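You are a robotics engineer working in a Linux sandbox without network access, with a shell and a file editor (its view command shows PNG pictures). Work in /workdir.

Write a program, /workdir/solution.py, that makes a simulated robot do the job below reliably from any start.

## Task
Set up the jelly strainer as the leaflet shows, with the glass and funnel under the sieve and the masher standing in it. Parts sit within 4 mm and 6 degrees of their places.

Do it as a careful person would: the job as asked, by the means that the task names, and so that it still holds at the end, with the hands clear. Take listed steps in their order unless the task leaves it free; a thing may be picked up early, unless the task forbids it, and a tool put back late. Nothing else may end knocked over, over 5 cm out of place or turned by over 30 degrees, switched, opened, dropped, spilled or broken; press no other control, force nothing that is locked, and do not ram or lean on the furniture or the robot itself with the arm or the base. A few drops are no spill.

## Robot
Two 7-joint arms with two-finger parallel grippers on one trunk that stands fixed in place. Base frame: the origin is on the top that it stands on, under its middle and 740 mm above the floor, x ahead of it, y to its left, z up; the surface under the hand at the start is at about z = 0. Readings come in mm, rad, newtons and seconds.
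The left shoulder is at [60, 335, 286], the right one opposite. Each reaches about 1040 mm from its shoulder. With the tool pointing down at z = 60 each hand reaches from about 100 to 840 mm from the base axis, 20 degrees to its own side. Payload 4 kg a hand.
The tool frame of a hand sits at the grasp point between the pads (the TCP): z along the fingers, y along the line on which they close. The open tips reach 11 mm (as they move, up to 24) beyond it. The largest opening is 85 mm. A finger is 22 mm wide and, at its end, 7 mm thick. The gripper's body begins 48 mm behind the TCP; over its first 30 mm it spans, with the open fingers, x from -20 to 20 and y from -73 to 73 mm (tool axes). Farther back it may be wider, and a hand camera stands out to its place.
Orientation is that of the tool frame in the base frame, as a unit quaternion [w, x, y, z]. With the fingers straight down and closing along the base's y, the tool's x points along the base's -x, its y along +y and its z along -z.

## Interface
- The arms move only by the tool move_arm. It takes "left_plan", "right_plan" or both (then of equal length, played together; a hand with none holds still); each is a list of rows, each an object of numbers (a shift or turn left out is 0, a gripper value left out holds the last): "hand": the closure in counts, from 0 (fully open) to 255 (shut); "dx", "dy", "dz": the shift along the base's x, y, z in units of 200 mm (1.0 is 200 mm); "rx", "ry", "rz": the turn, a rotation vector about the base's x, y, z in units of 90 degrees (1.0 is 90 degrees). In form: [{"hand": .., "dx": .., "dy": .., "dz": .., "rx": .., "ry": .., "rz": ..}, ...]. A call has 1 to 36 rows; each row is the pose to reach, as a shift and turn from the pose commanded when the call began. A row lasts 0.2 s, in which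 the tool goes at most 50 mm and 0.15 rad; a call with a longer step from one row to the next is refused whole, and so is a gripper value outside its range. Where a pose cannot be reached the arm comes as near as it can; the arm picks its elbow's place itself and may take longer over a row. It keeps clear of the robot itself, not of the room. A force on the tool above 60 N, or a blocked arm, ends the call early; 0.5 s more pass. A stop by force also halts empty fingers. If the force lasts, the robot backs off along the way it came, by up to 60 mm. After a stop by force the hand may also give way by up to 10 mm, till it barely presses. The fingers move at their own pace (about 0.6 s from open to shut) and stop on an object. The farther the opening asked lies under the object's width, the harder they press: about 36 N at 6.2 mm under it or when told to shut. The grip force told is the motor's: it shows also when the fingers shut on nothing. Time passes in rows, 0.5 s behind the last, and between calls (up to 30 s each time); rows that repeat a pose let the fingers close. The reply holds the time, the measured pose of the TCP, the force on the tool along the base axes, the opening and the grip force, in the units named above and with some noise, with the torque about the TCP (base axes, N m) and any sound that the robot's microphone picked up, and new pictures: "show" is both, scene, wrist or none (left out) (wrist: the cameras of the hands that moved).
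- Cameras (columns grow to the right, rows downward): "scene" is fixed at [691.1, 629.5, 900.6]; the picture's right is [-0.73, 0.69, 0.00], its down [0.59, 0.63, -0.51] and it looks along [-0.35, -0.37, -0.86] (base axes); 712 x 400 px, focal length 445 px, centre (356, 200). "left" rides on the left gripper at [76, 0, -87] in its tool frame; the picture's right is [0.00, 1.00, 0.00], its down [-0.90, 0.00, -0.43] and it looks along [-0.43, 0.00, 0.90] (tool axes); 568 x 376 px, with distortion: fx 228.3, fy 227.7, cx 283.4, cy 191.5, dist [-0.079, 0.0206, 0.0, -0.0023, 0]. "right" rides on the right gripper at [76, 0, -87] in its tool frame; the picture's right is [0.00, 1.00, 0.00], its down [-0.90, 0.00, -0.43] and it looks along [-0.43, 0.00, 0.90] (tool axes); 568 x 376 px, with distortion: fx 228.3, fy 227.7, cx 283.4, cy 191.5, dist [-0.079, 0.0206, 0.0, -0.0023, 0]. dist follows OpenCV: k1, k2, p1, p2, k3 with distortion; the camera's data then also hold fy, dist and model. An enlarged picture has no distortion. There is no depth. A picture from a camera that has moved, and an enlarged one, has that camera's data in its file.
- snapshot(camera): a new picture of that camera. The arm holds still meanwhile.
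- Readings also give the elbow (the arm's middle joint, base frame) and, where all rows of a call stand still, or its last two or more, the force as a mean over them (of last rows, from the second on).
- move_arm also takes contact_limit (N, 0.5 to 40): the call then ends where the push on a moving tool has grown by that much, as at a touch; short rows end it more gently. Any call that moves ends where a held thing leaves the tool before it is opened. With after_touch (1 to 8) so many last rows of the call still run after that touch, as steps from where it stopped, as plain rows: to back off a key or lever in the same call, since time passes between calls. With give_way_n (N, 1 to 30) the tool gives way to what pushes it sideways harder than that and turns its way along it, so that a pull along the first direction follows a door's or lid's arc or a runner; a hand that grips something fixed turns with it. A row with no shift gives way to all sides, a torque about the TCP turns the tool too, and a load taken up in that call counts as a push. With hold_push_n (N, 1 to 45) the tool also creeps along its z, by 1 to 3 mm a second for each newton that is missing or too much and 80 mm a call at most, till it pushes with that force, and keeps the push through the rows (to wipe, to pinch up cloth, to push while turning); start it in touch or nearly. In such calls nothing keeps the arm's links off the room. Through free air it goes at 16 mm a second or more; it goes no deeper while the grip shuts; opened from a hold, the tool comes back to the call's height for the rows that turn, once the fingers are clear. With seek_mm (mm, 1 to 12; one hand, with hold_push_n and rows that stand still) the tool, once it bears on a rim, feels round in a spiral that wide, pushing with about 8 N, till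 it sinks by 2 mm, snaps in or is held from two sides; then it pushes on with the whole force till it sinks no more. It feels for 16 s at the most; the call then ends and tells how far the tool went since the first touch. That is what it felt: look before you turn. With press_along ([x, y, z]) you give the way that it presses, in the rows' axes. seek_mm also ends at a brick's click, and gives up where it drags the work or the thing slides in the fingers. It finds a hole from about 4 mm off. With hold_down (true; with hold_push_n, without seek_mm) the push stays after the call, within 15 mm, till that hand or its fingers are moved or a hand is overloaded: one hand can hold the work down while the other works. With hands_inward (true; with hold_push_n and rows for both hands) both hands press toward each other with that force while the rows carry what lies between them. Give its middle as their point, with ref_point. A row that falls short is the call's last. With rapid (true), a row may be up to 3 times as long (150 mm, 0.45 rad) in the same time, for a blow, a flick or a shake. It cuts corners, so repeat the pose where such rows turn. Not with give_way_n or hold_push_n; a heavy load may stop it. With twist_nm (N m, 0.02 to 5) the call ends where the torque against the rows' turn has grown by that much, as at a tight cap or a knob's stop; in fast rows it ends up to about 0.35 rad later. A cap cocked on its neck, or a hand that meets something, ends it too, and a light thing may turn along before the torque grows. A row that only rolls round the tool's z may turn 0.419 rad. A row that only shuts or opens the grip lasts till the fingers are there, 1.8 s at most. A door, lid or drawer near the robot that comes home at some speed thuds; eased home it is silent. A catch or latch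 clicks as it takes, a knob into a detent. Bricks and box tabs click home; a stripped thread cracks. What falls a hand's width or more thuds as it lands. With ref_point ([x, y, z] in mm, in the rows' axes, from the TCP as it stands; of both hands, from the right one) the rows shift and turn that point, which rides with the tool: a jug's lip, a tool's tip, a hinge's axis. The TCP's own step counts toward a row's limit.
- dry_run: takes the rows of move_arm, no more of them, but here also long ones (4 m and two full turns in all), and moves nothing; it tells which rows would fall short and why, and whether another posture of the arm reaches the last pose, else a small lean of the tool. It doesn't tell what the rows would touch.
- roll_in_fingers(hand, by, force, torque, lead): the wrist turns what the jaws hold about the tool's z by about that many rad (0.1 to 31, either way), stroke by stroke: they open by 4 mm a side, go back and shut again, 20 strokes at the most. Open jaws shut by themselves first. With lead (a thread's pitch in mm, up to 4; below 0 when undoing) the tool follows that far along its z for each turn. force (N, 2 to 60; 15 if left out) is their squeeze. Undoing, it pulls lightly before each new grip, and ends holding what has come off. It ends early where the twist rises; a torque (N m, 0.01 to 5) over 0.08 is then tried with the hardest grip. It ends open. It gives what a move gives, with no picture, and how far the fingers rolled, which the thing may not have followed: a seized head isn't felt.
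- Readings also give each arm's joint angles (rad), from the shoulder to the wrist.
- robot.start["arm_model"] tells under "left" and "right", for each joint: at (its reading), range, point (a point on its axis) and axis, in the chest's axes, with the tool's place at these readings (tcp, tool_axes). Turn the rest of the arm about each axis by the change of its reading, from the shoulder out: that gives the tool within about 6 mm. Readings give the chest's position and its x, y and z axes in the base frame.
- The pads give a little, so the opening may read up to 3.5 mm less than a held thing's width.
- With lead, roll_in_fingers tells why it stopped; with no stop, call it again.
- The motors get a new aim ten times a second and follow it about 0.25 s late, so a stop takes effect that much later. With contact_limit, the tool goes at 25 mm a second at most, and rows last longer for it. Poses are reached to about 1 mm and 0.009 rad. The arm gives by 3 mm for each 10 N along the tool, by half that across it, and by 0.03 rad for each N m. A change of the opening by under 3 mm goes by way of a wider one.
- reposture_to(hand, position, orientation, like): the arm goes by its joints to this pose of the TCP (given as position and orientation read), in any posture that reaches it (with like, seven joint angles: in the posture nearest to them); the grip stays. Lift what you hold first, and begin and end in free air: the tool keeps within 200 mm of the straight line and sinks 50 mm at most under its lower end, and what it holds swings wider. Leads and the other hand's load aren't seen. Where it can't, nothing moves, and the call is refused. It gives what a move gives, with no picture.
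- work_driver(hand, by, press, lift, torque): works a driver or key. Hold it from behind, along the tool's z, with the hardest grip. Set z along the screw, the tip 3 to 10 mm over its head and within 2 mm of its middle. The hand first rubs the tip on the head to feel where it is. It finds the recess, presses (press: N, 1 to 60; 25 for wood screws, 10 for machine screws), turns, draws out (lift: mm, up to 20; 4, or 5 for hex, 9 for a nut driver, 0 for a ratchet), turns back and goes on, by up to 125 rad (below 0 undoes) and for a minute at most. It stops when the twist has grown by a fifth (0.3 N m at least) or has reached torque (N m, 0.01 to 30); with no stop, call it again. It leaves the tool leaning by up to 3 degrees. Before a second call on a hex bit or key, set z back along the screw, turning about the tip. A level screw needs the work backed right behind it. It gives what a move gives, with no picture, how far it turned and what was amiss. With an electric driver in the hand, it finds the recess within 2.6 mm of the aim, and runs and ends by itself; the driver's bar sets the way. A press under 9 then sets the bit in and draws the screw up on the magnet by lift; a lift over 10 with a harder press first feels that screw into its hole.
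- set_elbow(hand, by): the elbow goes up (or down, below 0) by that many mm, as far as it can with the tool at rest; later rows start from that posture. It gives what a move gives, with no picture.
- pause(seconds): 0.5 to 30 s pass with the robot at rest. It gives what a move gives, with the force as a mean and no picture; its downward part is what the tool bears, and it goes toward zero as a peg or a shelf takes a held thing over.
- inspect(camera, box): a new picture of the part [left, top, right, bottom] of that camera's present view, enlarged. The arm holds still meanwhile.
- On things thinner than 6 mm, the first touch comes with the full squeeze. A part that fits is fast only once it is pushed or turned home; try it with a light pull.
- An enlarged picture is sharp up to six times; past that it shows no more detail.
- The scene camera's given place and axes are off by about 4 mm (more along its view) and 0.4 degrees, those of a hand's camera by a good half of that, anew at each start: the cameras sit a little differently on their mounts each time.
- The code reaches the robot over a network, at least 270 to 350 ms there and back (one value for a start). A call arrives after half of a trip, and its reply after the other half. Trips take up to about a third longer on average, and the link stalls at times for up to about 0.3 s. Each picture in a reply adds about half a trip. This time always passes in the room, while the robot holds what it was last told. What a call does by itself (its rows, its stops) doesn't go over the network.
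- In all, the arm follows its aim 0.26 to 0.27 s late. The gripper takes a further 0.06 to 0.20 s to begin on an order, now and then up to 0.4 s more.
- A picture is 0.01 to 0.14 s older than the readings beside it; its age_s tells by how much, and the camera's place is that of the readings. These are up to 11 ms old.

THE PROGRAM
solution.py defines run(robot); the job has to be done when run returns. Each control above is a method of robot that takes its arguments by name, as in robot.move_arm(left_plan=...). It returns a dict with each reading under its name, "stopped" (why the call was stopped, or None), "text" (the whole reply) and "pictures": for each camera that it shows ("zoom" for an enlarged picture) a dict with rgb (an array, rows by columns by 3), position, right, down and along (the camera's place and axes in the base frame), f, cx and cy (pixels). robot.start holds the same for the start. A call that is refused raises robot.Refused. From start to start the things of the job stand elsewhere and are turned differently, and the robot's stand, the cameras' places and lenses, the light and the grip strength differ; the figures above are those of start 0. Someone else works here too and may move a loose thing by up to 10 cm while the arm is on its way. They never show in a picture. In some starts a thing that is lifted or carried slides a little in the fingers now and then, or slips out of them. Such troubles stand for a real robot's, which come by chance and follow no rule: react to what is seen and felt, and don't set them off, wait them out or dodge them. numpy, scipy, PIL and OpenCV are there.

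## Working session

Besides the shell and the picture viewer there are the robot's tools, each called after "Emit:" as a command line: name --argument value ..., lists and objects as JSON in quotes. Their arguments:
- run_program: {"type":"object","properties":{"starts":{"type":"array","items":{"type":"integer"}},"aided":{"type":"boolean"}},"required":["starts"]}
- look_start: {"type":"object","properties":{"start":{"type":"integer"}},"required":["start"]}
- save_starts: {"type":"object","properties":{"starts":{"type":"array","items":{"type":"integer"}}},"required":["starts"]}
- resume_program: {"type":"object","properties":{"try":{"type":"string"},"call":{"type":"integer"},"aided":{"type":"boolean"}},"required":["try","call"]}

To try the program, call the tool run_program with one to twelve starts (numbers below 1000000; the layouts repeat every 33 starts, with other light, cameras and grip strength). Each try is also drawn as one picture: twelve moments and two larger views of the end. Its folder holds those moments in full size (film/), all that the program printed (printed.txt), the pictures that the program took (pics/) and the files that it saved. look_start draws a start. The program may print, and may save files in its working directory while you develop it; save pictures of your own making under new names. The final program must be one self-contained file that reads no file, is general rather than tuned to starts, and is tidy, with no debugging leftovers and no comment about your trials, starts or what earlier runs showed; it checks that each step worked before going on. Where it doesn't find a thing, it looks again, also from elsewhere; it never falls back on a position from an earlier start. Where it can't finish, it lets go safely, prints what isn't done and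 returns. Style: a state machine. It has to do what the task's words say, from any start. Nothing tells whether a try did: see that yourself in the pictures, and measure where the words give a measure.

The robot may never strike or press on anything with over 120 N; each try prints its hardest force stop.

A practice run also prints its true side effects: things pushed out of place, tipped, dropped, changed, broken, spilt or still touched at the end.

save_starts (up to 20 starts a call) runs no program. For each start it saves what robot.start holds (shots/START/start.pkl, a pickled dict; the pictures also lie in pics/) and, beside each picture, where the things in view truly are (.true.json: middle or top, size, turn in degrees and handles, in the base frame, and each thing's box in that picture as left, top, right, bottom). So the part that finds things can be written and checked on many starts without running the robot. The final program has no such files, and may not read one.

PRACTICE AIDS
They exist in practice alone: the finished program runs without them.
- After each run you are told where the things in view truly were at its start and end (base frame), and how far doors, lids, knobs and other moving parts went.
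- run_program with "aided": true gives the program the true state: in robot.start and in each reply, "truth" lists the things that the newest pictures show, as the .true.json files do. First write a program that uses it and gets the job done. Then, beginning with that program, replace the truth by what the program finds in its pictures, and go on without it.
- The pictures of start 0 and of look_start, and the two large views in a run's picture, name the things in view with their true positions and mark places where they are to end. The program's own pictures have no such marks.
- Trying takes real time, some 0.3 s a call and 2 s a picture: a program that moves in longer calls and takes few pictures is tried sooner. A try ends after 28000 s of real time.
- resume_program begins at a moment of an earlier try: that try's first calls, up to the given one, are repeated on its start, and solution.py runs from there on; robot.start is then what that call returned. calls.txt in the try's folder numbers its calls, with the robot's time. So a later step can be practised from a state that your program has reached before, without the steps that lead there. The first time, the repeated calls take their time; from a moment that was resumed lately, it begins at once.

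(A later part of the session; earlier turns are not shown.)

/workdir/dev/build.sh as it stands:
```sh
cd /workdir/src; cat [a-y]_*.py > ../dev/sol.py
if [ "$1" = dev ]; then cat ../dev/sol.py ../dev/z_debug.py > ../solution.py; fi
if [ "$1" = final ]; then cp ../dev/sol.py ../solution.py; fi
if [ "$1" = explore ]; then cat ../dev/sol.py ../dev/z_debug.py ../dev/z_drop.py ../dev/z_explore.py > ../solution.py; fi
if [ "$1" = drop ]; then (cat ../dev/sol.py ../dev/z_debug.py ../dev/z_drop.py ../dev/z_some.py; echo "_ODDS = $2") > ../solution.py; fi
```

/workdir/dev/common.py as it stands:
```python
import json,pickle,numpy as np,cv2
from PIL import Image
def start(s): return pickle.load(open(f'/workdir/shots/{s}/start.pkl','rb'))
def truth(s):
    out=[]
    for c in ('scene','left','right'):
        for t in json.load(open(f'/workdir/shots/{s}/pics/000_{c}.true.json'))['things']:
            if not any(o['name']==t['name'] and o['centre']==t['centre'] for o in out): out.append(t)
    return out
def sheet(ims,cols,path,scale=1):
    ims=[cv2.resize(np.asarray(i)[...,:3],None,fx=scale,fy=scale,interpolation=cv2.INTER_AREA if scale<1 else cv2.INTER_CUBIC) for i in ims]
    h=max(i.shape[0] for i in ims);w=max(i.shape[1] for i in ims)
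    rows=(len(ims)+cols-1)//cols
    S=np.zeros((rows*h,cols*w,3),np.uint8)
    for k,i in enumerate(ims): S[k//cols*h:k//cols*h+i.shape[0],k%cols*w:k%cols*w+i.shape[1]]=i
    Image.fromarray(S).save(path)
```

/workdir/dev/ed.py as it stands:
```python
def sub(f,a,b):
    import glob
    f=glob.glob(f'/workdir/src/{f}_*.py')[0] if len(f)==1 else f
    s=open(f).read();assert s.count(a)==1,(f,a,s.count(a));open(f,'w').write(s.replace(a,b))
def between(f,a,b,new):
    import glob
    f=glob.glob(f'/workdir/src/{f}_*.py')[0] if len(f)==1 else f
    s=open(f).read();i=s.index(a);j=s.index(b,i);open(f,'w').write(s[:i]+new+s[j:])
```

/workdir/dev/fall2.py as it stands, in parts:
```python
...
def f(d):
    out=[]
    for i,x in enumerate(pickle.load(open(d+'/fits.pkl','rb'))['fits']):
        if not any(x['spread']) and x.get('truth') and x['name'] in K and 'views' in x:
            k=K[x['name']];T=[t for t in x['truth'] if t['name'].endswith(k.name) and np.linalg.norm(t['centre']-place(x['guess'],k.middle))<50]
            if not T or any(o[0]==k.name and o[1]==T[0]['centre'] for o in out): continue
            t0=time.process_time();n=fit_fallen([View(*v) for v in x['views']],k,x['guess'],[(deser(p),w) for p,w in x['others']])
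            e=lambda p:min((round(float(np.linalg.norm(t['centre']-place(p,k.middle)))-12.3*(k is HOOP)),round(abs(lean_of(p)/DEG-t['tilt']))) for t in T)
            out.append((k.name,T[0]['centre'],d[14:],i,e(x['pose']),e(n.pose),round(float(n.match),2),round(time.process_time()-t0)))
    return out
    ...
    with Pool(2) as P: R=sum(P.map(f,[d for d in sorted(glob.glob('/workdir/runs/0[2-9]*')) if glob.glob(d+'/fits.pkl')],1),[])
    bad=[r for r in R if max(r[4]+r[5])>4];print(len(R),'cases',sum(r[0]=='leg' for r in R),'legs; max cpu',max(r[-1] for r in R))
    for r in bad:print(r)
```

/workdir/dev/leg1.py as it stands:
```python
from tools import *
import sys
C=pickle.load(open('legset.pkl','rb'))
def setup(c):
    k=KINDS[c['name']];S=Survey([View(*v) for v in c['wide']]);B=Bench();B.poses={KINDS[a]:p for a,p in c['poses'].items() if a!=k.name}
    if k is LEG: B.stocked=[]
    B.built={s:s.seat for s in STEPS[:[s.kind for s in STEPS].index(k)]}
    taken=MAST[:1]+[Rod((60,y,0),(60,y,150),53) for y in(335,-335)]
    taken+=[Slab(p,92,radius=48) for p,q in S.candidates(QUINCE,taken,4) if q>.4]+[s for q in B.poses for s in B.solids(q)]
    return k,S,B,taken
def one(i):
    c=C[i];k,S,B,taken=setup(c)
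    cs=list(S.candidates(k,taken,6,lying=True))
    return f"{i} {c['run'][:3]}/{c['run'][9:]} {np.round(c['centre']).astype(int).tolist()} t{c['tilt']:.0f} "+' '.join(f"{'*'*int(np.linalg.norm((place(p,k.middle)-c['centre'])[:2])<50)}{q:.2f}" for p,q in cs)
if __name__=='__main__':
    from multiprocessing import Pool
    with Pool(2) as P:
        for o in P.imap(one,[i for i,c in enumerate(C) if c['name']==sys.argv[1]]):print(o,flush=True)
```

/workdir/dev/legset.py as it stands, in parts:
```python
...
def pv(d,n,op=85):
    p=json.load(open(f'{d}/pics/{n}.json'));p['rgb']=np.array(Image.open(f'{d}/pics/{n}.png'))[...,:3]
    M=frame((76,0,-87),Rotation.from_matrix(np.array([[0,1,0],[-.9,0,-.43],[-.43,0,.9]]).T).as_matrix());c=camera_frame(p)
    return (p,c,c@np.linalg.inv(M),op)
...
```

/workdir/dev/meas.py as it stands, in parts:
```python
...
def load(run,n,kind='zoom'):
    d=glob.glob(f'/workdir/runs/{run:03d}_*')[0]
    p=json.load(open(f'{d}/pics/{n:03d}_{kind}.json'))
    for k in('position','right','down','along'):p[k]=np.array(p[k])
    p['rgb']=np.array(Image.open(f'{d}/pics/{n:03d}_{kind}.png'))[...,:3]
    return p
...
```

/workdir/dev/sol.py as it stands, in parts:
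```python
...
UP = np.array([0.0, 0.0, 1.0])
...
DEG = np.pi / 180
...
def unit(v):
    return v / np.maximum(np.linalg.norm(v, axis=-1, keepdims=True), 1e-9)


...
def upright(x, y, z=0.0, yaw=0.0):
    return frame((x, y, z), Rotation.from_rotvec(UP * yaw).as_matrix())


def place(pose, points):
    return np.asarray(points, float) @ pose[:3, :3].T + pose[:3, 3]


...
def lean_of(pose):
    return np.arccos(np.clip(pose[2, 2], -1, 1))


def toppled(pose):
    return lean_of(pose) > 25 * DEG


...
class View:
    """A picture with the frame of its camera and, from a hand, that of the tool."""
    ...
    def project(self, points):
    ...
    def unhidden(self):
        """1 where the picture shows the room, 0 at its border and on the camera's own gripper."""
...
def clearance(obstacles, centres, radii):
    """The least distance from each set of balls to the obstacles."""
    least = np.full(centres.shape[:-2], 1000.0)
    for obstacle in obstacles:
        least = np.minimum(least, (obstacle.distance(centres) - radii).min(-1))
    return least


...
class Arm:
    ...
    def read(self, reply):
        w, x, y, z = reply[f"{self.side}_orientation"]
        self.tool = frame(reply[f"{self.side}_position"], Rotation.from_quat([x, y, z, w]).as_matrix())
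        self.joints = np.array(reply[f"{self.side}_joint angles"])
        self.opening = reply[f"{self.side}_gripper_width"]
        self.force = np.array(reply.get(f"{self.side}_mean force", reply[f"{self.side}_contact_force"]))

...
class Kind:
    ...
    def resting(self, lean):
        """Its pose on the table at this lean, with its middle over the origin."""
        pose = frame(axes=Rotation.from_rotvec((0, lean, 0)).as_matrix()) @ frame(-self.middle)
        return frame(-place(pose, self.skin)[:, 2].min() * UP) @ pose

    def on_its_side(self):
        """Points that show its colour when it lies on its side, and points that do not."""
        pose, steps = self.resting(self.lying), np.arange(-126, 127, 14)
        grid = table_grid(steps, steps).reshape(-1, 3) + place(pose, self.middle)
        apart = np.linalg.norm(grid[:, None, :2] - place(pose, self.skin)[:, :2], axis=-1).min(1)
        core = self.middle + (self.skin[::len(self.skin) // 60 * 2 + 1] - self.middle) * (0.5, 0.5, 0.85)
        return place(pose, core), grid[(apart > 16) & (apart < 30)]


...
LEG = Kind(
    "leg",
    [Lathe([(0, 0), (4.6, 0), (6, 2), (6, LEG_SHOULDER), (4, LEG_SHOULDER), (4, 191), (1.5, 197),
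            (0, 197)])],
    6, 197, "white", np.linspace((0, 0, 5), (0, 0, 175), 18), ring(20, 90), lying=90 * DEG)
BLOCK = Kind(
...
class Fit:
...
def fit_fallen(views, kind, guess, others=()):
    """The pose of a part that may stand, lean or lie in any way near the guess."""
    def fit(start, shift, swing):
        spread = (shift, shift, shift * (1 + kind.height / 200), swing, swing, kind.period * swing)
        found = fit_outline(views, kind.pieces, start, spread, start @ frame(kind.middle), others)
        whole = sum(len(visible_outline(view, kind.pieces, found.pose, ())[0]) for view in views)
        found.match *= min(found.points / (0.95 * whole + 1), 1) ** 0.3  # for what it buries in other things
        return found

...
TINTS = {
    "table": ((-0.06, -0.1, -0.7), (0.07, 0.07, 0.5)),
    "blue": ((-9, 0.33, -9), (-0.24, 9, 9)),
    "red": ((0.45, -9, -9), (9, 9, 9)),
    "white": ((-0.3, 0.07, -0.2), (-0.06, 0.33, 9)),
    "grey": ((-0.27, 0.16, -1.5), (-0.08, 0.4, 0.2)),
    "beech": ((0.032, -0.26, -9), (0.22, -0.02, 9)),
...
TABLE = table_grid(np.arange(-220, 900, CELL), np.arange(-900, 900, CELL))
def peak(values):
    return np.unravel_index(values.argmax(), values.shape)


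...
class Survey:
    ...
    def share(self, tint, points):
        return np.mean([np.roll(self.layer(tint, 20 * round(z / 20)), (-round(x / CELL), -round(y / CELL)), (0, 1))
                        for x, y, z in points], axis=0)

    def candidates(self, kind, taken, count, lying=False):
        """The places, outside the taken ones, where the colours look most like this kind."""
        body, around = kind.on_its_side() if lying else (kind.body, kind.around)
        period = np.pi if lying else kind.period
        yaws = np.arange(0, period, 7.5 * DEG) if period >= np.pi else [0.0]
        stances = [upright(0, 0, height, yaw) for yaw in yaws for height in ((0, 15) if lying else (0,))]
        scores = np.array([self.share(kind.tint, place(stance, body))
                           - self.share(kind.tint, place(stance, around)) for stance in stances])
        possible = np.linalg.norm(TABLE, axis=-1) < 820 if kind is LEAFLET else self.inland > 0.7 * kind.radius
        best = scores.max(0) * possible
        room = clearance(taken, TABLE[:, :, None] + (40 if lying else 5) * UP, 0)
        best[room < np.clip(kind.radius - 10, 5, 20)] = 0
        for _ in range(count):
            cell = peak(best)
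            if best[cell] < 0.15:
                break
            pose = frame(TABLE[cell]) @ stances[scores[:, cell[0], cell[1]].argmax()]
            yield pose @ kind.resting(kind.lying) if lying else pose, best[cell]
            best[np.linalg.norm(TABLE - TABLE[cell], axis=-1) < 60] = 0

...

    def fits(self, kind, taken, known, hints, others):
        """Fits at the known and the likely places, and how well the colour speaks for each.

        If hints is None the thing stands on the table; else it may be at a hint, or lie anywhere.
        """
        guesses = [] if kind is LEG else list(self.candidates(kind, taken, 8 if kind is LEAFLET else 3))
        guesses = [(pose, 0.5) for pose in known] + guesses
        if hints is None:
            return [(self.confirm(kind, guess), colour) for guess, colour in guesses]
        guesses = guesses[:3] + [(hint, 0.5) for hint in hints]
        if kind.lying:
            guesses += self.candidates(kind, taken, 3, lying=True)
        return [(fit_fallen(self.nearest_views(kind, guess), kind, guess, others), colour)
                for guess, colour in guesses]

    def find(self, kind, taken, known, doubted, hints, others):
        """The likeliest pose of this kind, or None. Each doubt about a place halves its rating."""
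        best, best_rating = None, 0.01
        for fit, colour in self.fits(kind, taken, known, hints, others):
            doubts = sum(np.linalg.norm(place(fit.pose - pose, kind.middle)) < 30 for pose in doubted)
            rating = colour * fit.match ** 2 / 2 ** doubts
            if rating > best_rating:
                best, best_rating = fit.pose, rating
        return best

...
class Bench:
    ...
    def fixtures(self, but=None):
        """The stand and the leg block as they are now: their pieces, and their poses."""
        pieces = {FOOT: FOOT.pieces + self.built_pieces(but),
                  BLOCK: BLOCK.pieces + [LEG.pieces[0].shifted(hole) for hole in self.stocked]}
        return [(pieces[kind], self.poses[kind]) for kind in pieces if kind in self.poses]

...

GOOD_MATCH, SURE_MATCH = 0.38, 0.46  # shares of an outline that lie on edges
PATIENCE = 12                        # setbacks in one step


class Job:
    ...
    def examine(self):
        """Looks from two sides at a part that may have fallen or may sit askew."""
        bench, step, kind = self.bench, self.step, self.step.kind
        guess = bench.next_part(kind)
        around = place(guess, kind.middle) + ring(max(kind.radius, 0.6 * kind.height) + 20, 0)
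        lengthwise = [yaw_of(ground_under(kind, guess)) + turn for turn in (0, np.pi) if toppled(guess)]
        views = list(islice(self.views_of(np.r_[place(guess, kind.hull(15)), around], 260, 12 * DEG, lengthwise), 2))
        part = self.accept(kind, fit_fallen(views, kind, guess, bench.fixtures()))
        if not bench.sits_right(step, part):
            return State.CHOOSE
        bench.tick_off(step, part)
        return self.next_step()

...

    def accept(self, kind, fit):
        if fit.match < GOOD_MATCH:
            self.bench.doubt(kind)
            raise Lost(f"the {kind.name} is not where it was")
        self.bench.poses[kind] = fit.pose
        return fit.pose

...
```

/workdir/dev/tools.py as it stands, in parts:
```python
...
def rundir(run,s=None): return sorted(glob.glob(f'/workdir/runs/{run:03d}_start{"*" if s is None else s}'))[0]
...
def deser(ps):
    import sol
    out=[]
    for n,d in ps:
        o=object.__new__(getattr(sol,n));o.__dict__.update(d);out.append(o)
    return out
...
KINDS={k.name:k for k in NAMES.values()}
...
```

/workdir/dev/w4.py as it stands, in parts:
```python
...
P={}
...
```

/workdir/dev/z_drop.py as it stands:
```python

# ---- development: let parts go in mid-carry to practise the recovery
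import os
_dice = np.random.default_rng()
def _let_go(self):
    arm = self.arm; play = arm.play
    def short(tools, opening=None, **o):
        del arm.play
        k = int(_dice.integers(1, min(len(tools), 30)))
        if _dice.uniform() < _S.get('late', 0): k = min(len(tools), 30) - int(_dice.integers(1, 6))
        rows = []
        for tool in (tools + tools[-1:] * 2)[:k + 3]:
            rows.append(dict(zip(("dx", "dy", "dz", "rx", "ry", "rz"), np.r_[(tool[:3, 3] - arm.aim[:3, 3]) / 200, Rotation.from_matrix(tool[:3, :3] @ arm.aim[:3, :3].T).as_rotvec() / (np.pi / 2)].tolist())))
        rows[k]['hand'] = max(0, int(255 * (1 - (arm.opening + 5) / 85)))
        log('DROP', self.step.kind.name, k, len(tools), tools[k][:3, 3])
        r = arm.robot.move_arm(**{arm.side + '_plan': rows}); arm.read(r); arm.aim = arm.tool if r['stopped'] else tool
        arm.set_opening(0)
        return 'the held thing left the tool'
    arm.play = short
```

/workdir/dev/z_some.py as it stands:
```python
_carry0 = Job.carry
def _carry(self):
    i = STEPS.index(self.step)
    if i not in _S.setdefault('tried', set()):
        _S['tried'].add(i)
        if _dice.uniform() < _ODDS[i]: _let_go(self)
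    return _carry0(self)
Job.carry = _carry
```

```bash
cd /workdir/dev; cat > leg3.py <<'E'
from leg1 import *
def allc(S,kind,taken,c):
    body,around=kind.on_its_side();sides=[around[around[:,1]*s>0] for s in(1,-1)]
    st=[upright(0,0,h,y) for y in np.arange(0,np.pi,7.5*DEG) for h in(0,15)]
    A={t:np.array([[S.share(t,place(s,P)) for P in(body,around,*sides)] for s in st]) for t in(kind.tint,'table')}
    room=clearance(taken,TABLE[:,:,None]+40*UP,0);out=[]
    for w in(0,.33,.5):
      X=(1-w)*A[kind.tint]-w*A['table']
      for two in(0,1):
        sc=X[:,0]-(X[:,2:].max(1) if two else X[:,1])
        best=sc.max(0)*(S.inland>.7*kind.radius);best[room<np.clip(kind.radius-10,5,20)]=0
        far=np.linalg.norm((TABLE-c['centre'])[...,:2],axis=-1)
        t=best[far<40].max(initial=0);best[far<140]=0;r=0;top=best.max()
        while best.max()>t and r<9: r+=1;best[np.linalg.norm(TABLE-TABLE[peak(best)],axis=-1)<60]=0
        out.append((r,t,top))
    return out
def one(i):
    c=C[i];k,S,B,taken=setup(c)
    return allc(S,k,taken,c)
if __name__=='__main__':
    from multiprocessing import Pool
    for name in sys.argv[1:]:
        I=[i for i,c in enumerate(C) if c['name']==name and c['centre'][2]>0 and c['tilt']<150]
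        with Pool(2) as P: R=np.array(P.map(one,I))
        print(name,len(I))
        for j,l in enumerate(product((0,.33,.5),(0,1))): print(' ',l,'first',(R[:,j,0]==0).sum(),'top3',(R[:,j,0]<3).sum(),'true',np.median(R[:,j,1]).round(2),'noise',np.median(R[:,j,2]).round(2),'missed',[(i,round(C[i]['centre'][2])) for i,r in zip(I,R[:,j,0]) if r>=3])
E
export OMP_NUM_THREADS=1; time python leg3.py leg masher glass sieve funnel
```

```text
leg 37
  (0, 0) first 25 top3 31 true 0.67 noise 0.55 missed [(58, 28), (110, 6), (111, 6), (124, 19), (154, 6), (155, 6)]
  (0, 1) first 29 top3 32 true 0.65 noise 0.48 missed [(110, 6), (111, 6), (124, 19), (154, 6), (155, 6)]
  (0.33, 0) first 29 top3 33 true 0.64 noise 0.44 missed [(110, 6), (111, 6), (124, 19), (125, 19)]
  (0.33, 1) first 31 top3 34 true 0.62 noise 0.4 missed [(110, 6), (111, 6), (124, 19)]
  (0.5, 0) first 30 top3 34 true 0.62 noise 0.41 missed [(110, 6), (111, 6), (124, 19)]
  (0.5, 1) first 32 top3 35 true 0.6 noise 0.36 missed [(110, 6), (111, 6)]
masher 33
  (0, 0) first 31 top3 32 true 0.78 noise 0.37 missed [(62, 204)]
  (0, 1) first 32 top3 32 true 0.77 noise 0.35 missed [(62, 204)]
  (0.33, 0) first 30 top3 32 true 0.66 noise 0.34 missed [(62, 204)]
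  (0.33, 1) first 32 top3 32 true 0.61 noise 0.3 missed [(62, 204)]
  (0.5, 0) first 29 top3 32 true 0.62 noise 0.34 missed [(62, 204)]
  (0.5, 1) first 31 top3 32 true 0.56 noise 0.29 missed [(62, 204)]
glass 31
  (0, 0) first 26 top3 30 true 0.74 noise 0.62 missed [(89, 27)]
  (0, 1) first 24 top3 30 true 0.73 noise 0.62 missed [(89, 27)]
  (0.33, 0) first 31 top3 31 true 0.72 noise 0.47 missed []
  (0.33, 1) first 31 top3 31 true 0.68 noise 0.44 missed []
  (0.5, 0) first 31 top3 31 true 0.71 noise 0.41 missed []
  (0.5, 1) first 31 top3 31 true 0.67 noise 0.37 missed []
sieve 19
  (0, 0) first 14 top3 17 true 0.71 noise 0.62 missed [(48, 40), (49, 40)]
  (0, 1) first 14 top3 18 true 0.69 noise 0.59 missed [(48, 40)]
  (0.33, 0) first 18 top3 19 true 0.7 noise 0.46 missed []
  (0.33, 1) first 18 top3 19 true 0.68 noise 0.46 missed []
  (0.5, 0) first 19 top3 19 true 0.72 noise 0.43 missed []
  (0.5, 1) first 19 top3 19 true 0.71 noise 0.41 missed []
funnel 17
  (0, 0) first 17 top3 17 true 0.77 noise 0.27 missed []
  (0, 1) first 17 top3 17 true 0.76 noise 0.27 missed []
  (0.33, 0) first 17 top3 17 true 0.75 noise 0.22 missed []
  (0.33, 1) first 17 top3 17 true 0.73 noise 0.21 missed []
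  (0.5, 0) first 17 top3 17 true 0.76 noise 0.32 missed []
  (0.5, 1) first 17 top3 17 true 0.74 noise 0.3 missed []
real	2m19.134s
user	3m55.020s
sys	0m21.186s
```

```bash
cd /workdir/dev; cat > leg4.py <<'E'
from leg1 import *
rows=[]
for i in map(int,sys.argv[1:]):
    c=C[i];row=[]
    for v in c['wide'][:6]:
        v=View(*v);u=v.project(np.array(c['centre'],float)).round().astype(int)
        im=np.pad(v.picture['rgb']*(0.5+0.5*v.unhidden[...,None]),((400,400),(400,400),(0,0))).astype(np.uint8);u=np.clip(u+400,60,1000)
        row.append(cv2.resize(im[u[1]-55:u[1]+55,u[0]-55:u[0]+55],(200,200),interpolation=cv2.INTER_CUBIC))
    rows.append(np.hstack(row+[np.zeros((200,200,3),np.uint8)]*(6-len(row))))
Image.fromarray(np.vstack(rows)).save('legs.png')
E
python leg4.py 110 111 124 154
```

```text
(no output)
```

View /workdir/dev/legs.png

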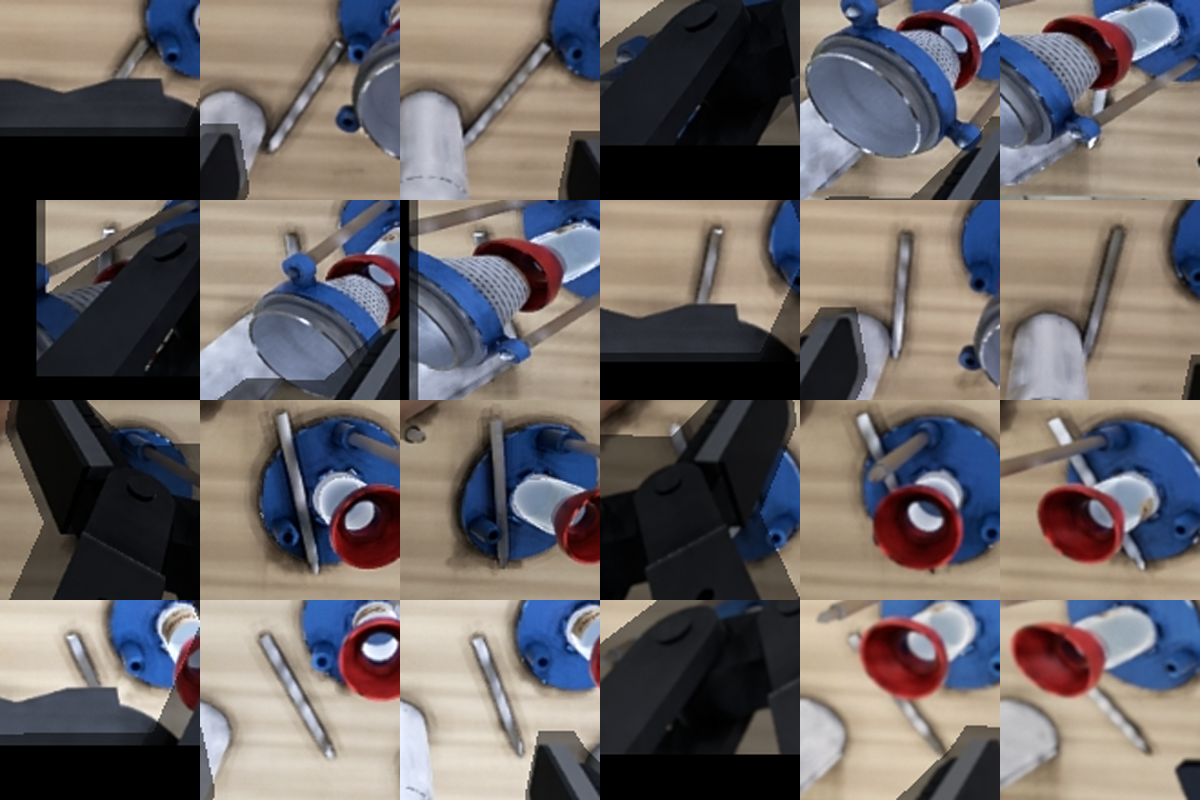

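```bash
cd /workdir/dev; cat > leg5.py <<'E'
from leg1 import *
import sol
V={'white':TINTS['white']}
for r,b,lo in [(-.03,.05,-1.2),(-.01,.07,-1.2),(.02,.05,-1.2),(.02,.1,-1.2),(-.03,.1,-1.2),(-.03,.05,-.6)]: V[f'{r},{b},{lo}']=((-.3,b,lo),(r,.36,9))
V['dark']=((-.3,-.1,-1.5),(.08,.36,-.2))
sol.TINTS.update(V)
def one(i):
    c=C[i];kind,S,B,taken=setup(c)
    body,around=kind.on_its_side();sides=[around[around[:,1]*s>0] for s in(1,-1)]
    st=[upright(0,0,h,y) for y in np.arange(0,np.pi,7.5*DEG) for h in(0,15)]
    A={t:np.array([[S.share(t,place(s,P)) for P in(body,*sides)] for s in st]) for t in(*V,'table')}
    room=clearance(taken,TABLE[:,:,None]+40*UP,0);out=[]
    for t in V:
      for w in(.25,.5):
        X=(1-w)*A[t]-w*A['table'];sc=X[:,0]-X[:,1:].max(1)
        best=sc.max(0)*(S.inland>.7*kind.radius);best[room<np.clip(kind.radius-10,5,20)]=0
        far=np.linalg.norm((TABLE-c['centre'])[...,:2],axis=-1)
        q=best[far<40].max(initial=0);best[far<140]=0;r=0;top=best.max()
        while best.max()>q and r<9: r+=1;best[np.linalg.norm(TABLE-TABLE[peak(best)],axis=-1)<60]=0
        out.append((r,q,top))
    return out
if __name__=='__main__':
    from multiprocessing import Pool
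    I=[i for i,c in enumerate(C) if c['name']=='leg' and c['centre'][2]>0]
    with Pool(2) as P: R=np.array(P.map(one,I))
    for j,l in enumerate(product(V,(.25,.5))): print(' ',l,'first',(R[:,j,0]==0).sum(),'top3',(R[:,j,0]<3).sum(),'true',np.median(R[:,j,1]).round(2),'noise',np.median(R[:,j,2]).round(2),'late',[(i,int(r)) for i,r in zip(I,R[:,j,0]) if r>=1])
E
export OMP_NUM_THREADS=1; time python leg5.py
cat > leg6.py <<'E'
from tools import *
from collections import defaultdict
M=defaultdict(lambda:[[],[]])
for d in sorted(glob.glob('/workdir/runs/0[2-9]*')):
    if not glob.glob(d+'/fits.pkl') or 'left the tool' not in open(d+'/log.txt').read(): continue
    for f in pickle.load(open(d+'/fits.pkl','rb'))['fits']:
        if f.get('truth') and f['name'] in KINDS and f['name']!='foot' and toppled(f['pose']) and f['spread'][1]!=.7:
            k=KINDS[f['name']];e=min([np.linalg.norm(t['centre']-place(f['pose'],k.middle)) for t in f['truth'] if t['name'].endswith(k.name)]+[999])
            M[f['name'],f['spread'][0]][int(e>20)].append(round(100*f['match']))
for k in sorted(M): print(k,len(M[k][0]),'true low',sorted(M[k][0])[:8],'med',np.median(M[k][0]),'false',sorted(M[k][1])[::-1][:10])
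E
python leg6.py
```

```text
  ('white', 0.25) first 31 top3 33 true 0.62 noise 0.4 late [(110, 9), (111, 9), (124, 9), (125, 1), (139, 1), (155, 3)]
  ('white', 0.5) first 32 top3 35 true 0.6 noise 0.36 late [(110, 5), (111, 4), (124, 2), (135, 1), (139, 1)]
  ('-0.03,0.05,-1.2', 0.25) first 35 top3 37 true 0.72 noise 0.37 late [(110, 1), (135, 1)]
  ('-0.03,0.05,-1.2', 0.5) first 34 top3 37 true 0.67 noise 0.35 late [(110, 1), (135, 1), (139, 1)]
  ('-0.01,0.07,-1.2', 0.25) first 35 top3 37 true 0.73 noise 0.37 late [(110, 1), (135, 1)]
  ('-0.01,0.07,-1.2', 0.5) first 34 top3 37 true 0.67 noise 0.35 late [(110, 1), (135, 1), (139, 1)]
  ('0.02,0.05,-1.2', 0.25) first 35 top3 37 true 0.74 noise 0.38 late [(135, 1), (139, 1)]
  ('0.02,0.05,-1.2', 0.5) first 35 top3 37 true 0.69 noise 0.36 late [(135, 1), (139, 1)]
  ('0.02,0.1,-1.2', 0.25) first 34 top3 37 true 0.71 noise 0.37 late [(110, 1), (111, 1), (135, 1)]
  ('0.02,0.1,-1.2', 0.5) first 34 top3 37 true 0.67 noise 0.35 late [(110, 1), (135, 1), (139, 1)]
  ('-0.03,0.1,-1.2', 0.25) first 34 top3 37 true 0.7 noise 0.37 late [(110, 1), (111, 1), (135, 1)]
  ('-0.03,0.1,-1.2', 0.5) first 34 top3 37 true 0.66 noise 0.34 late [(110, 1), (135, 1), (139, 1)]
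  ('-0.03,0.05,-0.6', 0.25) first 33 top3 36 true 0.69 noise 0.39 late [(110, 7), (111, 2), (135, 1), (139, 1)]
  ('-0.03,0.05,-0.6', 0.5) first 34 top3 37 true 0.66 noise 0.34 late [(110, 2), (135, 1), (139, 1)]
  ('dark', 0.25) first 14 top3 22 true 0.39 noise 0.41 late [(6, 4), (26, 1), (38, 9), (43, 1), (58, 1), (59, 2), (60, 9), (68, 4), (81, 9), (108, 2), (109, 1), (110, 3), (111, 1), (124, 3), (125, 9), (135, 9), (138, 3), (139, 9), (140, 3), (145, 9), (146, 1), (147, 9), (151, 9)]
  ('dark', 0.5) first 25 top3 27 true 0.4 noise 0.35 late [(6, 1), (38, 2), (59, 3), (60, 8), (81, 9), (125, 7), (135, 5), (139, 7), (145, 9), (146, 4), (147, 9), (151, 9)]
('funnel', 0) 29 true low [43, 45, 46, 47, 48, 49, 49, 50] med 66.0 false [37, 30, 28, 27]
('funnel', 2) 20 true low [34, 43, 51, 51, 52, 54, 55, 57] med 58.5 false []
('funnel', 7) 21 true low [34, 39, 47, 53, 53, 57, 60, 60] med 63.0 false []
('glass', 0) 35 true low [51, 57, 58, 58, 61, 62, 63, 63] med 69.0 false [32, 29, 27, 24, 23, 23, 19, 16, 16, 12]
('glass', 2) 19 true low [38, 40, 41, 44, 52, 52, 52, 53] med 54.0 false []
('glass', 7) 25 true low [47, 49, 52, 54, 54, 55, 57, 57] med 65.0 false []
('leg', 0) 33 true low [77, 77, 77, 78, 78, 78, 79, 79] med 83.0 false [78, 75, 70, 69, 64, 57, 56, 55, 54, 51]
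('leg', 2) 19 true low [54, 64, 66, 68, 72, 74, 76, 80] med 83.0 false [78, 67, 65, 44]
('leg', 7) 19 true low [66, 67, 71, 71, 71, 75, 78, 81] med 85.0 false [78, 64, 59, 41, 34, 16, 8, 5]
('masher', 0) 39 true low [39, 45, 67, 68, 69, 69, 69, 69] med 75.0 false [72, 55, 49, 48, 48, 47, 42, 42, 34, 32]
('masher', 2) 26 true low [37, 38, 40, 41, 42, 51, 51, 53] med 62.0 false []
('masher', 7) 26 true low [49, 57, 60, 64, 64, 64, 65, 66] med 71.0 false []
('sieve', 0) 22 true low [50, 52, 55, 56, 58, 58, 58, 59] med 67.0 false [35]
('sieve', 2) 13 true low [12, 41, 44, 46, 53, 58, 58, 60] med 58.0 false []
('sieve', 7) 22 true low [51, 54, 54, 56, 57, 58, 60, 61] med 67.0 false []
real	2m0.006s
user	3m20.676s
sys	0m16.974s
```

```bash
cd /workdir/dev; python - <<'E'
from ed import *
sub('f','''    "grey": (''','''    "steel": ((-0.3, 0.05, -1.2), (0.01, 0.36, 9)),
    "grey": (''')
sub('d','6, 197, "white"','6, 197, "steel"')
sub('d','"""Points that show its colour when it lies on its side, and points that do not."""','"""Points that show its colour when it lies on its side, and points to its left and its right that do not."""')
sub('d','''        return place(pose, core), grid[(apart > 16) & (apart < 30)]
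''','''        around = grid[(apart > 16) & (apart < 30)]
        return place(pose, core), around[around[:, 1] > 0], around[around[:, 1] < 0]
''')
between('f','    def candidates(self','        possible = np.linalg.norm(TABLE','''    def candidates(self, kind, taken, count, lying=False):
        """The places, outside the taken ones, where the colours look most like this kind."""
        def likeness(stance, points):
            share = self.share(kind.tint, place(stance, points))
            return 0.6 * share - 0.4 * self.share("table", place(stance, points)) if lying else share

        body, *sides = kind.on_its_side() if lying else (kind.body, kind.around)
        period = np.pi if lying else kind.period
        yaws = np.arange(0, period, 7.5 * DEG) if period >= np.pi else [0.0]
        stances = [upright(0, 0, height, yaw) for yaw in yaws for height in ((0, 15) if lying else (0,))]
        scores = np.array([likeness(stance, body) - np.max([likeness(stance, side) for side in sides], axis=0)
                           for stance in stances])
''')
sub('f','def fits(self, kind, taken, known, hints, others):','def fits(self, kind, taken, known, hints, others, count):')
sub('f','''        If hints is None the thing stands on the table; else it may be at a hint, or lie anywhere.
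''','''        If hints is None the thing stands on the table; else it may be at a hint, or lie at one of count places.
''')
sub('f','self.candidates(kind, taken, 3, lying=True)','self.candidates(kind, taken, count, lying=True)')
sub('f','''        for fit, colour in self.fits(kind, taken, known, hints, others):
            doubts = sum(np.linalg.norm(place(fit.pose - pose, kind.middle)) < 30 for pose in doubted)
''','''        for fit, colour in self.fits(kind, taken, known, hints, others, min(3 + len(doubted), 7)):
            doubts = sum(np.linalg.norm(place(fit.pose - pose, kind.middle)) < max(kind.height / 3, 30)
                         for pose in doubted)
''')
E
sh build.sh; cat > leg7.py <<'E'
from leg1 import *
import sol
def one(i):
    c=C[i];k,S,B,taken=setup(c);O=[(deser(p),w) for p,w in c['others']] or B.fixtures()
    F=S.fits(k,taken,[],[],O,3);R=[(q*f.match**2,f.match,np.linalg.norm(place(f.pose,k.middle)-c['centre'])) for f,q in F]
    t=max([r for r in R if r[2]<45],default=(0,0,0));n=max([r for r in R if r[2]>=45],default=(0,0,0))
    return i,k.name,round(c['centre'][2]),round(c['tilt']),*np.round([t[0],t[1],n[0],n[1],n[2]],2).tolist()
if __name__=='__main__':
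    from multiprocessing import Pool
    for name in sys.argv[1:]:
        with Pool(2) as P: R=P.map(one,[i for i,c in enumerate(C) if c['name']==name and c['centre'][2]>0],1)
        print(name,len(R),'right',sum(r[4]>r[6] for r in R),'median',np.median([r[4:8] for r in R],0))
        for r in R:
            if r[4]<1.4*r[6]: print('  ',r)
E
export OMP_NUM_THREADS=1; time python leg7.py leg
cat > leg8.py <<'E'
from tools import *
exec(open('legset.py').read().split('def pv')[1].split('if 1:')[0].join(['def pv','']))
d=rundir(50,280)
def one(ns):
    V=[View(*pv(d,f'{n}_zoom')) for n in ns];A=np.zeros((3,3));b=np.zeros(3)
    for v in V:
        p=v.picture;h,w=p['rgb'].shape[:2];r=unit(v.camera[:3,:3]@np.array([(w/2-p['cx'])/p['f'],(h/2-p['cy'])/p['f'],1]));o=v.camera[:3,3];b+=(o-r*(o[2]-10)/r[2])/2
    out=[]
    for s in ((0,0),(25,0),(-25,0),(0,25),(0,-25)):
        f=fit_fallen(V,LEG,upright(*(b[:2]+s))@LEG.resting(np.pi/2));out.append((round(f.match,2),place(f.pose,LEG.middle).round()))
    return ns,b.round(),max(out,key=lambda o:o[0])
from multiprocessing import Pool
with Pool(2) as P:
    for o in P.imap(one,[(209,213),(239,243),(268,272),(314,317),(339,343),(385,389),(418,422),(449,455)]):print(*o)
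E
time python leg8.py
```

```text
leg 37 right 36 median [0.43 0.77 0.06 0.41]
   (134, 'leg', 6, 90, 0.4, 0.73, 0.3, 0.77, 294.96)
   (135, 'leg', 20, 99, 0.5, 0.89, 0.39, 0.71, 389.36)
   (139, 'leg', 19, 90, 0.32, 0.74, 0.38, 0.77, 208.84)
   (147, 'leg', 16, 93, 0.31, 0.72, 0.24, 0.66, 82.14)
(209, 213) [-125.  656.   10.] (np.float64(0.47), array([-100.,  693.,    3.]))
(239, 243) [559. 627.  10.] (np.float64(0.34), array([566., 640.,  53.]))
(268, 272) [-177.  646.   10.] (np.float64(0.4), array([-171.,  620.,   81.]))
(314, 317) [592. 644.  10.] (np.float64(0.34), array([602., 706.,   9.]))
(339, 343) [615. 612.  10.] (np.float64(0.35), array([629., 610., 133.]))
(385, 389) [602. 686.  10.] (np.float64(0.39), array([618., 720.,  26.]))
(418, 422) [-185.  662.   10.] (np.float64(0.44), array([-180.,  645.,  116.]))
(449, 455) [-210.  655.   10.] (np.float64(0.46), array([-217.,  694.,  141.]))
real	4m44.603s
user	9m10.603s
sys	0m10.494s

real	1m3.837s
user	1m59.355s
sys	0m3.966s
```

```bash
cd /workdir/dev; export OMP_NUM_THREADS=1; cat > leg9.py <<'E'
from tools import *
for d in sorted(glob.glob('/workdir/runs/0[2-9]*')):
    if not glob.glob(d+'/fits.pkl') or 'left the tool' not in open(d+'/log.txt').read(): continue
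    for f in pickle.load(open(d+'/fits.pkl','rb'))['fits']:
        if f.get('truth') and f['name'] in('masher','leg') and not any(f['spread']) and .38<f['match']<.62:
            k=KINDS[f['name']];e=min([(round(np.linalg.norm(t['centre']-place(f['pose'],k.middle))),round(t['tilt'])) for t in f['truth'] if t['name'].endswith(k.name)]+[(999,0)])
            print(d[14:],k.name,round(f['match'],2),place(f['pose'],k.middle).round(),round(lean_of(f['pose'])/DEG),e)
E
python leg9.py; time python leg7.py sieve funnel masher
```

```text
027_start30 masher 0.62 [ 296. -260.   62.] 0 (1, 0)
035_start4 masher 0.45 [ 479. -315.   43.] 67 (9, 55)
040_start0 masher 0.42 [422. 199.  70.] 176 (139, 30)
040_start0 masher 0.47 [446. 168.  10.] 83 (194, 30)
040_start0 masher 0.41 [433. 178.  57.] 7 (148, 30)
040_start0 masher 0.55 [431. 163.  31.] 95 (173, 30)
040_start0 masher 0.48 [442. 166.  75.] 162 (130, 30)
040_start0 masher 0.48 [431. 156.   6.] 96 (199, 30)
040_start0 masher 0.44 [429. 174.  61.] 11 (144, 30)
040_start0 masher 0.42 [458. 176.  29.] 95 (177, 30)
040_start0 masher 0.49 [449. 181.  46.] 178 (160, 30)
040_start10 leg 0.57 [437. 365.   4.] 88 (110, 0)
040_start10 leg 0.43 [460. 369.  12.] 90 (102, 0)
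040_start10 leg 0.4 [471. 342.  43.] 90 (92, 0)
040_start10 leg 0.56 [462. 332.   0.] 89 (129, 0)
040_start10 leg 0.42 [464. 383.  11.] 85 (99, 0)
040_start10 leg 0.55 [433. 366.   6.] 87 (108, 0)
040_start10 leg 0.41 [456. 385.   5.] 82 (104, 0)
045_start13 masher 0.39 [ 495. -305.   39.] 76 (15, 53)
045_start16 leg 0.54 [-96. 591.  22.] 90 (399, 90)
045_start16 leg 0.39 [612. 616.  82.] 9 (603, 90)
045_start16 leg 0.39 [175. 162.  82.] 5 (130, 1)
045_start16 leg 0.51 [589. 672. 112.] 170 (626, 90)
045_start7 leg 0.38 [ -99. -570.    4.] 89 (751, 1)
045_start7 leg 0.38 [661. 483. 141.] 155 (555, 1)
045_start7 leg 0.42 [578. 573.  90.] 165 (585, 1)
sieve 24 right 24 median [0.27 0.64 0.07 0.36]
funnel 26 right 26 median [0.42 0.76 0.04 0.42]
Still running in the background as job /tmp/bash_jobs.1000/2d0e3b0422fb (pid 13686).
```

```bash
cd /workdir/dev; python - <<'E'
from ed import *
sub('i','''GOOD_MATCH, SURE_MATCH = 0.38, 0.46  # shares of an outline that lie on edges
''','''GOOD_MATCH, SURE_MATCH = 0.38, 0.46  # shares of an outline that lie on edges
ROD_MATCH = 0.58                     # of a lying slender part, half of which fits any straight edge
''')
sub('i','''        part = self.accept(kind, fit_fallen(views, kind, guess, bench.fixtures()))
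''','''        fit = fit_fallen(views, kind, guess, bench.fixtures())
        part = self.accept(kind, fit, ROD_MATCH if kind.slender and toppled(fit.pose) else GOOD_MATCH)
''')
sub('i','''    def accept(self, kind, fit):
        if fit.match < GOOD_MATCH:''','''    def accept(self, kind, fit, bar=GOOD_MATCH):
        if fit.match < bar:''')
E
sed -e "s/x\['name'\] in K and/x['name'] in ('masher','leg') and/" -e 's/bad=\[r for r in R if max(r\[4\]+r\[5\])>4\]/bad=[r for r in R if r[6]<.68]/' fall2.py > fall3.py
sleep 60; cat /tmp/bash_jobs.1000/2d0e3b0422fb/stdout | tail -n +27; ls /tmp/bash_jobs.1000/2d0e3b0422fb/
```

```text
sieve 24 right 24 median [0.27 0.64 0.07 0.36]
funnel 26 right 26 median [0.42 0.76 0.04 0.42]
masher 33 right 32 median [0.32 0.74 0.09 0.43]
   (53, 'masher', 51, 55, 0.27, 0.74, 0.21, 0.69, 488.5)
   (62, 'masher', 204, 30, 0.0, 0.0, 0.05, 0.36, 709.33)
   (107, 'masher', 19, 94, 0.36, 0.76, 0.3, 0.63, 52.49)
pid
rc
stderr
stdout
waiter
```

```bash
cd /workdir/dev; export OMP_NUM_THREADS=1; sh build.sh dev; time timeout 570 python fall3.py
```

```text
76 cases 29 legs; max cpu 4
('masher', [296.0, -260.0, 61.0], '027_start30', 89, (1, 0), (1, 0), 0.65, 3)
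('masher', [256.0, -241.0, 61.0], '045_start15', 79, (1, 0), (1, 0), 0.67, 3)
real	2m15.501s
user	4m19.645s
sys	0m5.704s
```

Emit:
run_program --starts '[280]' --aided true

```text
start 280: the program ran to its end; ended at 799 s after 353 calls; force stops 1, the hardest at 60 N; side effects: none; picture: runs/051_start280/film.png
truly, at the start (base frame, mm): strainer foot middle [212.0, 92.0, 24.0], turned -93.0 degrees; strainer leg middle [380.0, 353.0, 107.0], turned -86.0 degrees; strainer leg middle [383.0, 303.0, 107.0], turned -86.0 degrees; strainer leg middle [387.0, 253.0, 107.0], turned -86.0 degrees; jelly glass middle [167.0, 267.0, 39.0], turned 141.0 degrees; jam funnel middle [391.0, 136.0, 23.0], turned 64.0 degrees; sieve hoop middle [141.0, -165.0, 8.0], turned 152.0 degrees; cone sieve middle [316.0, -267.0, 42.0], turned -11.0 degrees; wooden masher middle [428.0, -66.0, 61.0], turned 20.0 degrees; leaflet middle [606.0, 210.0, 133.0], turned -94.0 degrees; leg block middle [383.0, 303.0, 19.0], turned -86.0 degrees; stewing pan middle [580.0, 605.0, 46.0], turned 75.0 degrees; windfall quince middle [603.0, -326.0, 42.0], turned -90.0 degrees
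truly, at the end (base frame, mm): strainer foot middle [212.0, 92.0, 24.0], turned -93.0 degrees; strainer leg middle [173.0, 34.0, 112.0], turned -86.0 degrees; strainer leg middle [180.0, 155.0, 112.0], turned -86.0 degrees; strainer leg middle [282.0, 88.0, 112.0], turned -127.0 degrees; jelly glass middle [212.0, 94.0, 52.0], turned 122.0 degrees; jam funnel middle [213.0, 93.0, 100.0], turned 60.0 degrees; sieve hoop middle [204.0, 81.0, 199.0], turned 147.0 degrees; cone sieve middle [211.0, 92.0, 180.0], turned -11.0 degrees; wooden masher middle [210.0, 92.0, 203.0], turned 20.0 degrees; windfall quince middle [521.0, -411.0, 42.0], turned 10.0 degrees; leg block middle [383.0, 303.0, 19.0], turned -86.0 degrees
approach: the funnel is not where it was
carry: stopped in row 7 (left hand): the held thing left the tool; the commanded pose is now the measured one
examine: the leg is not where it was
examine: the leg is not where it was
The strainer is set up.
```

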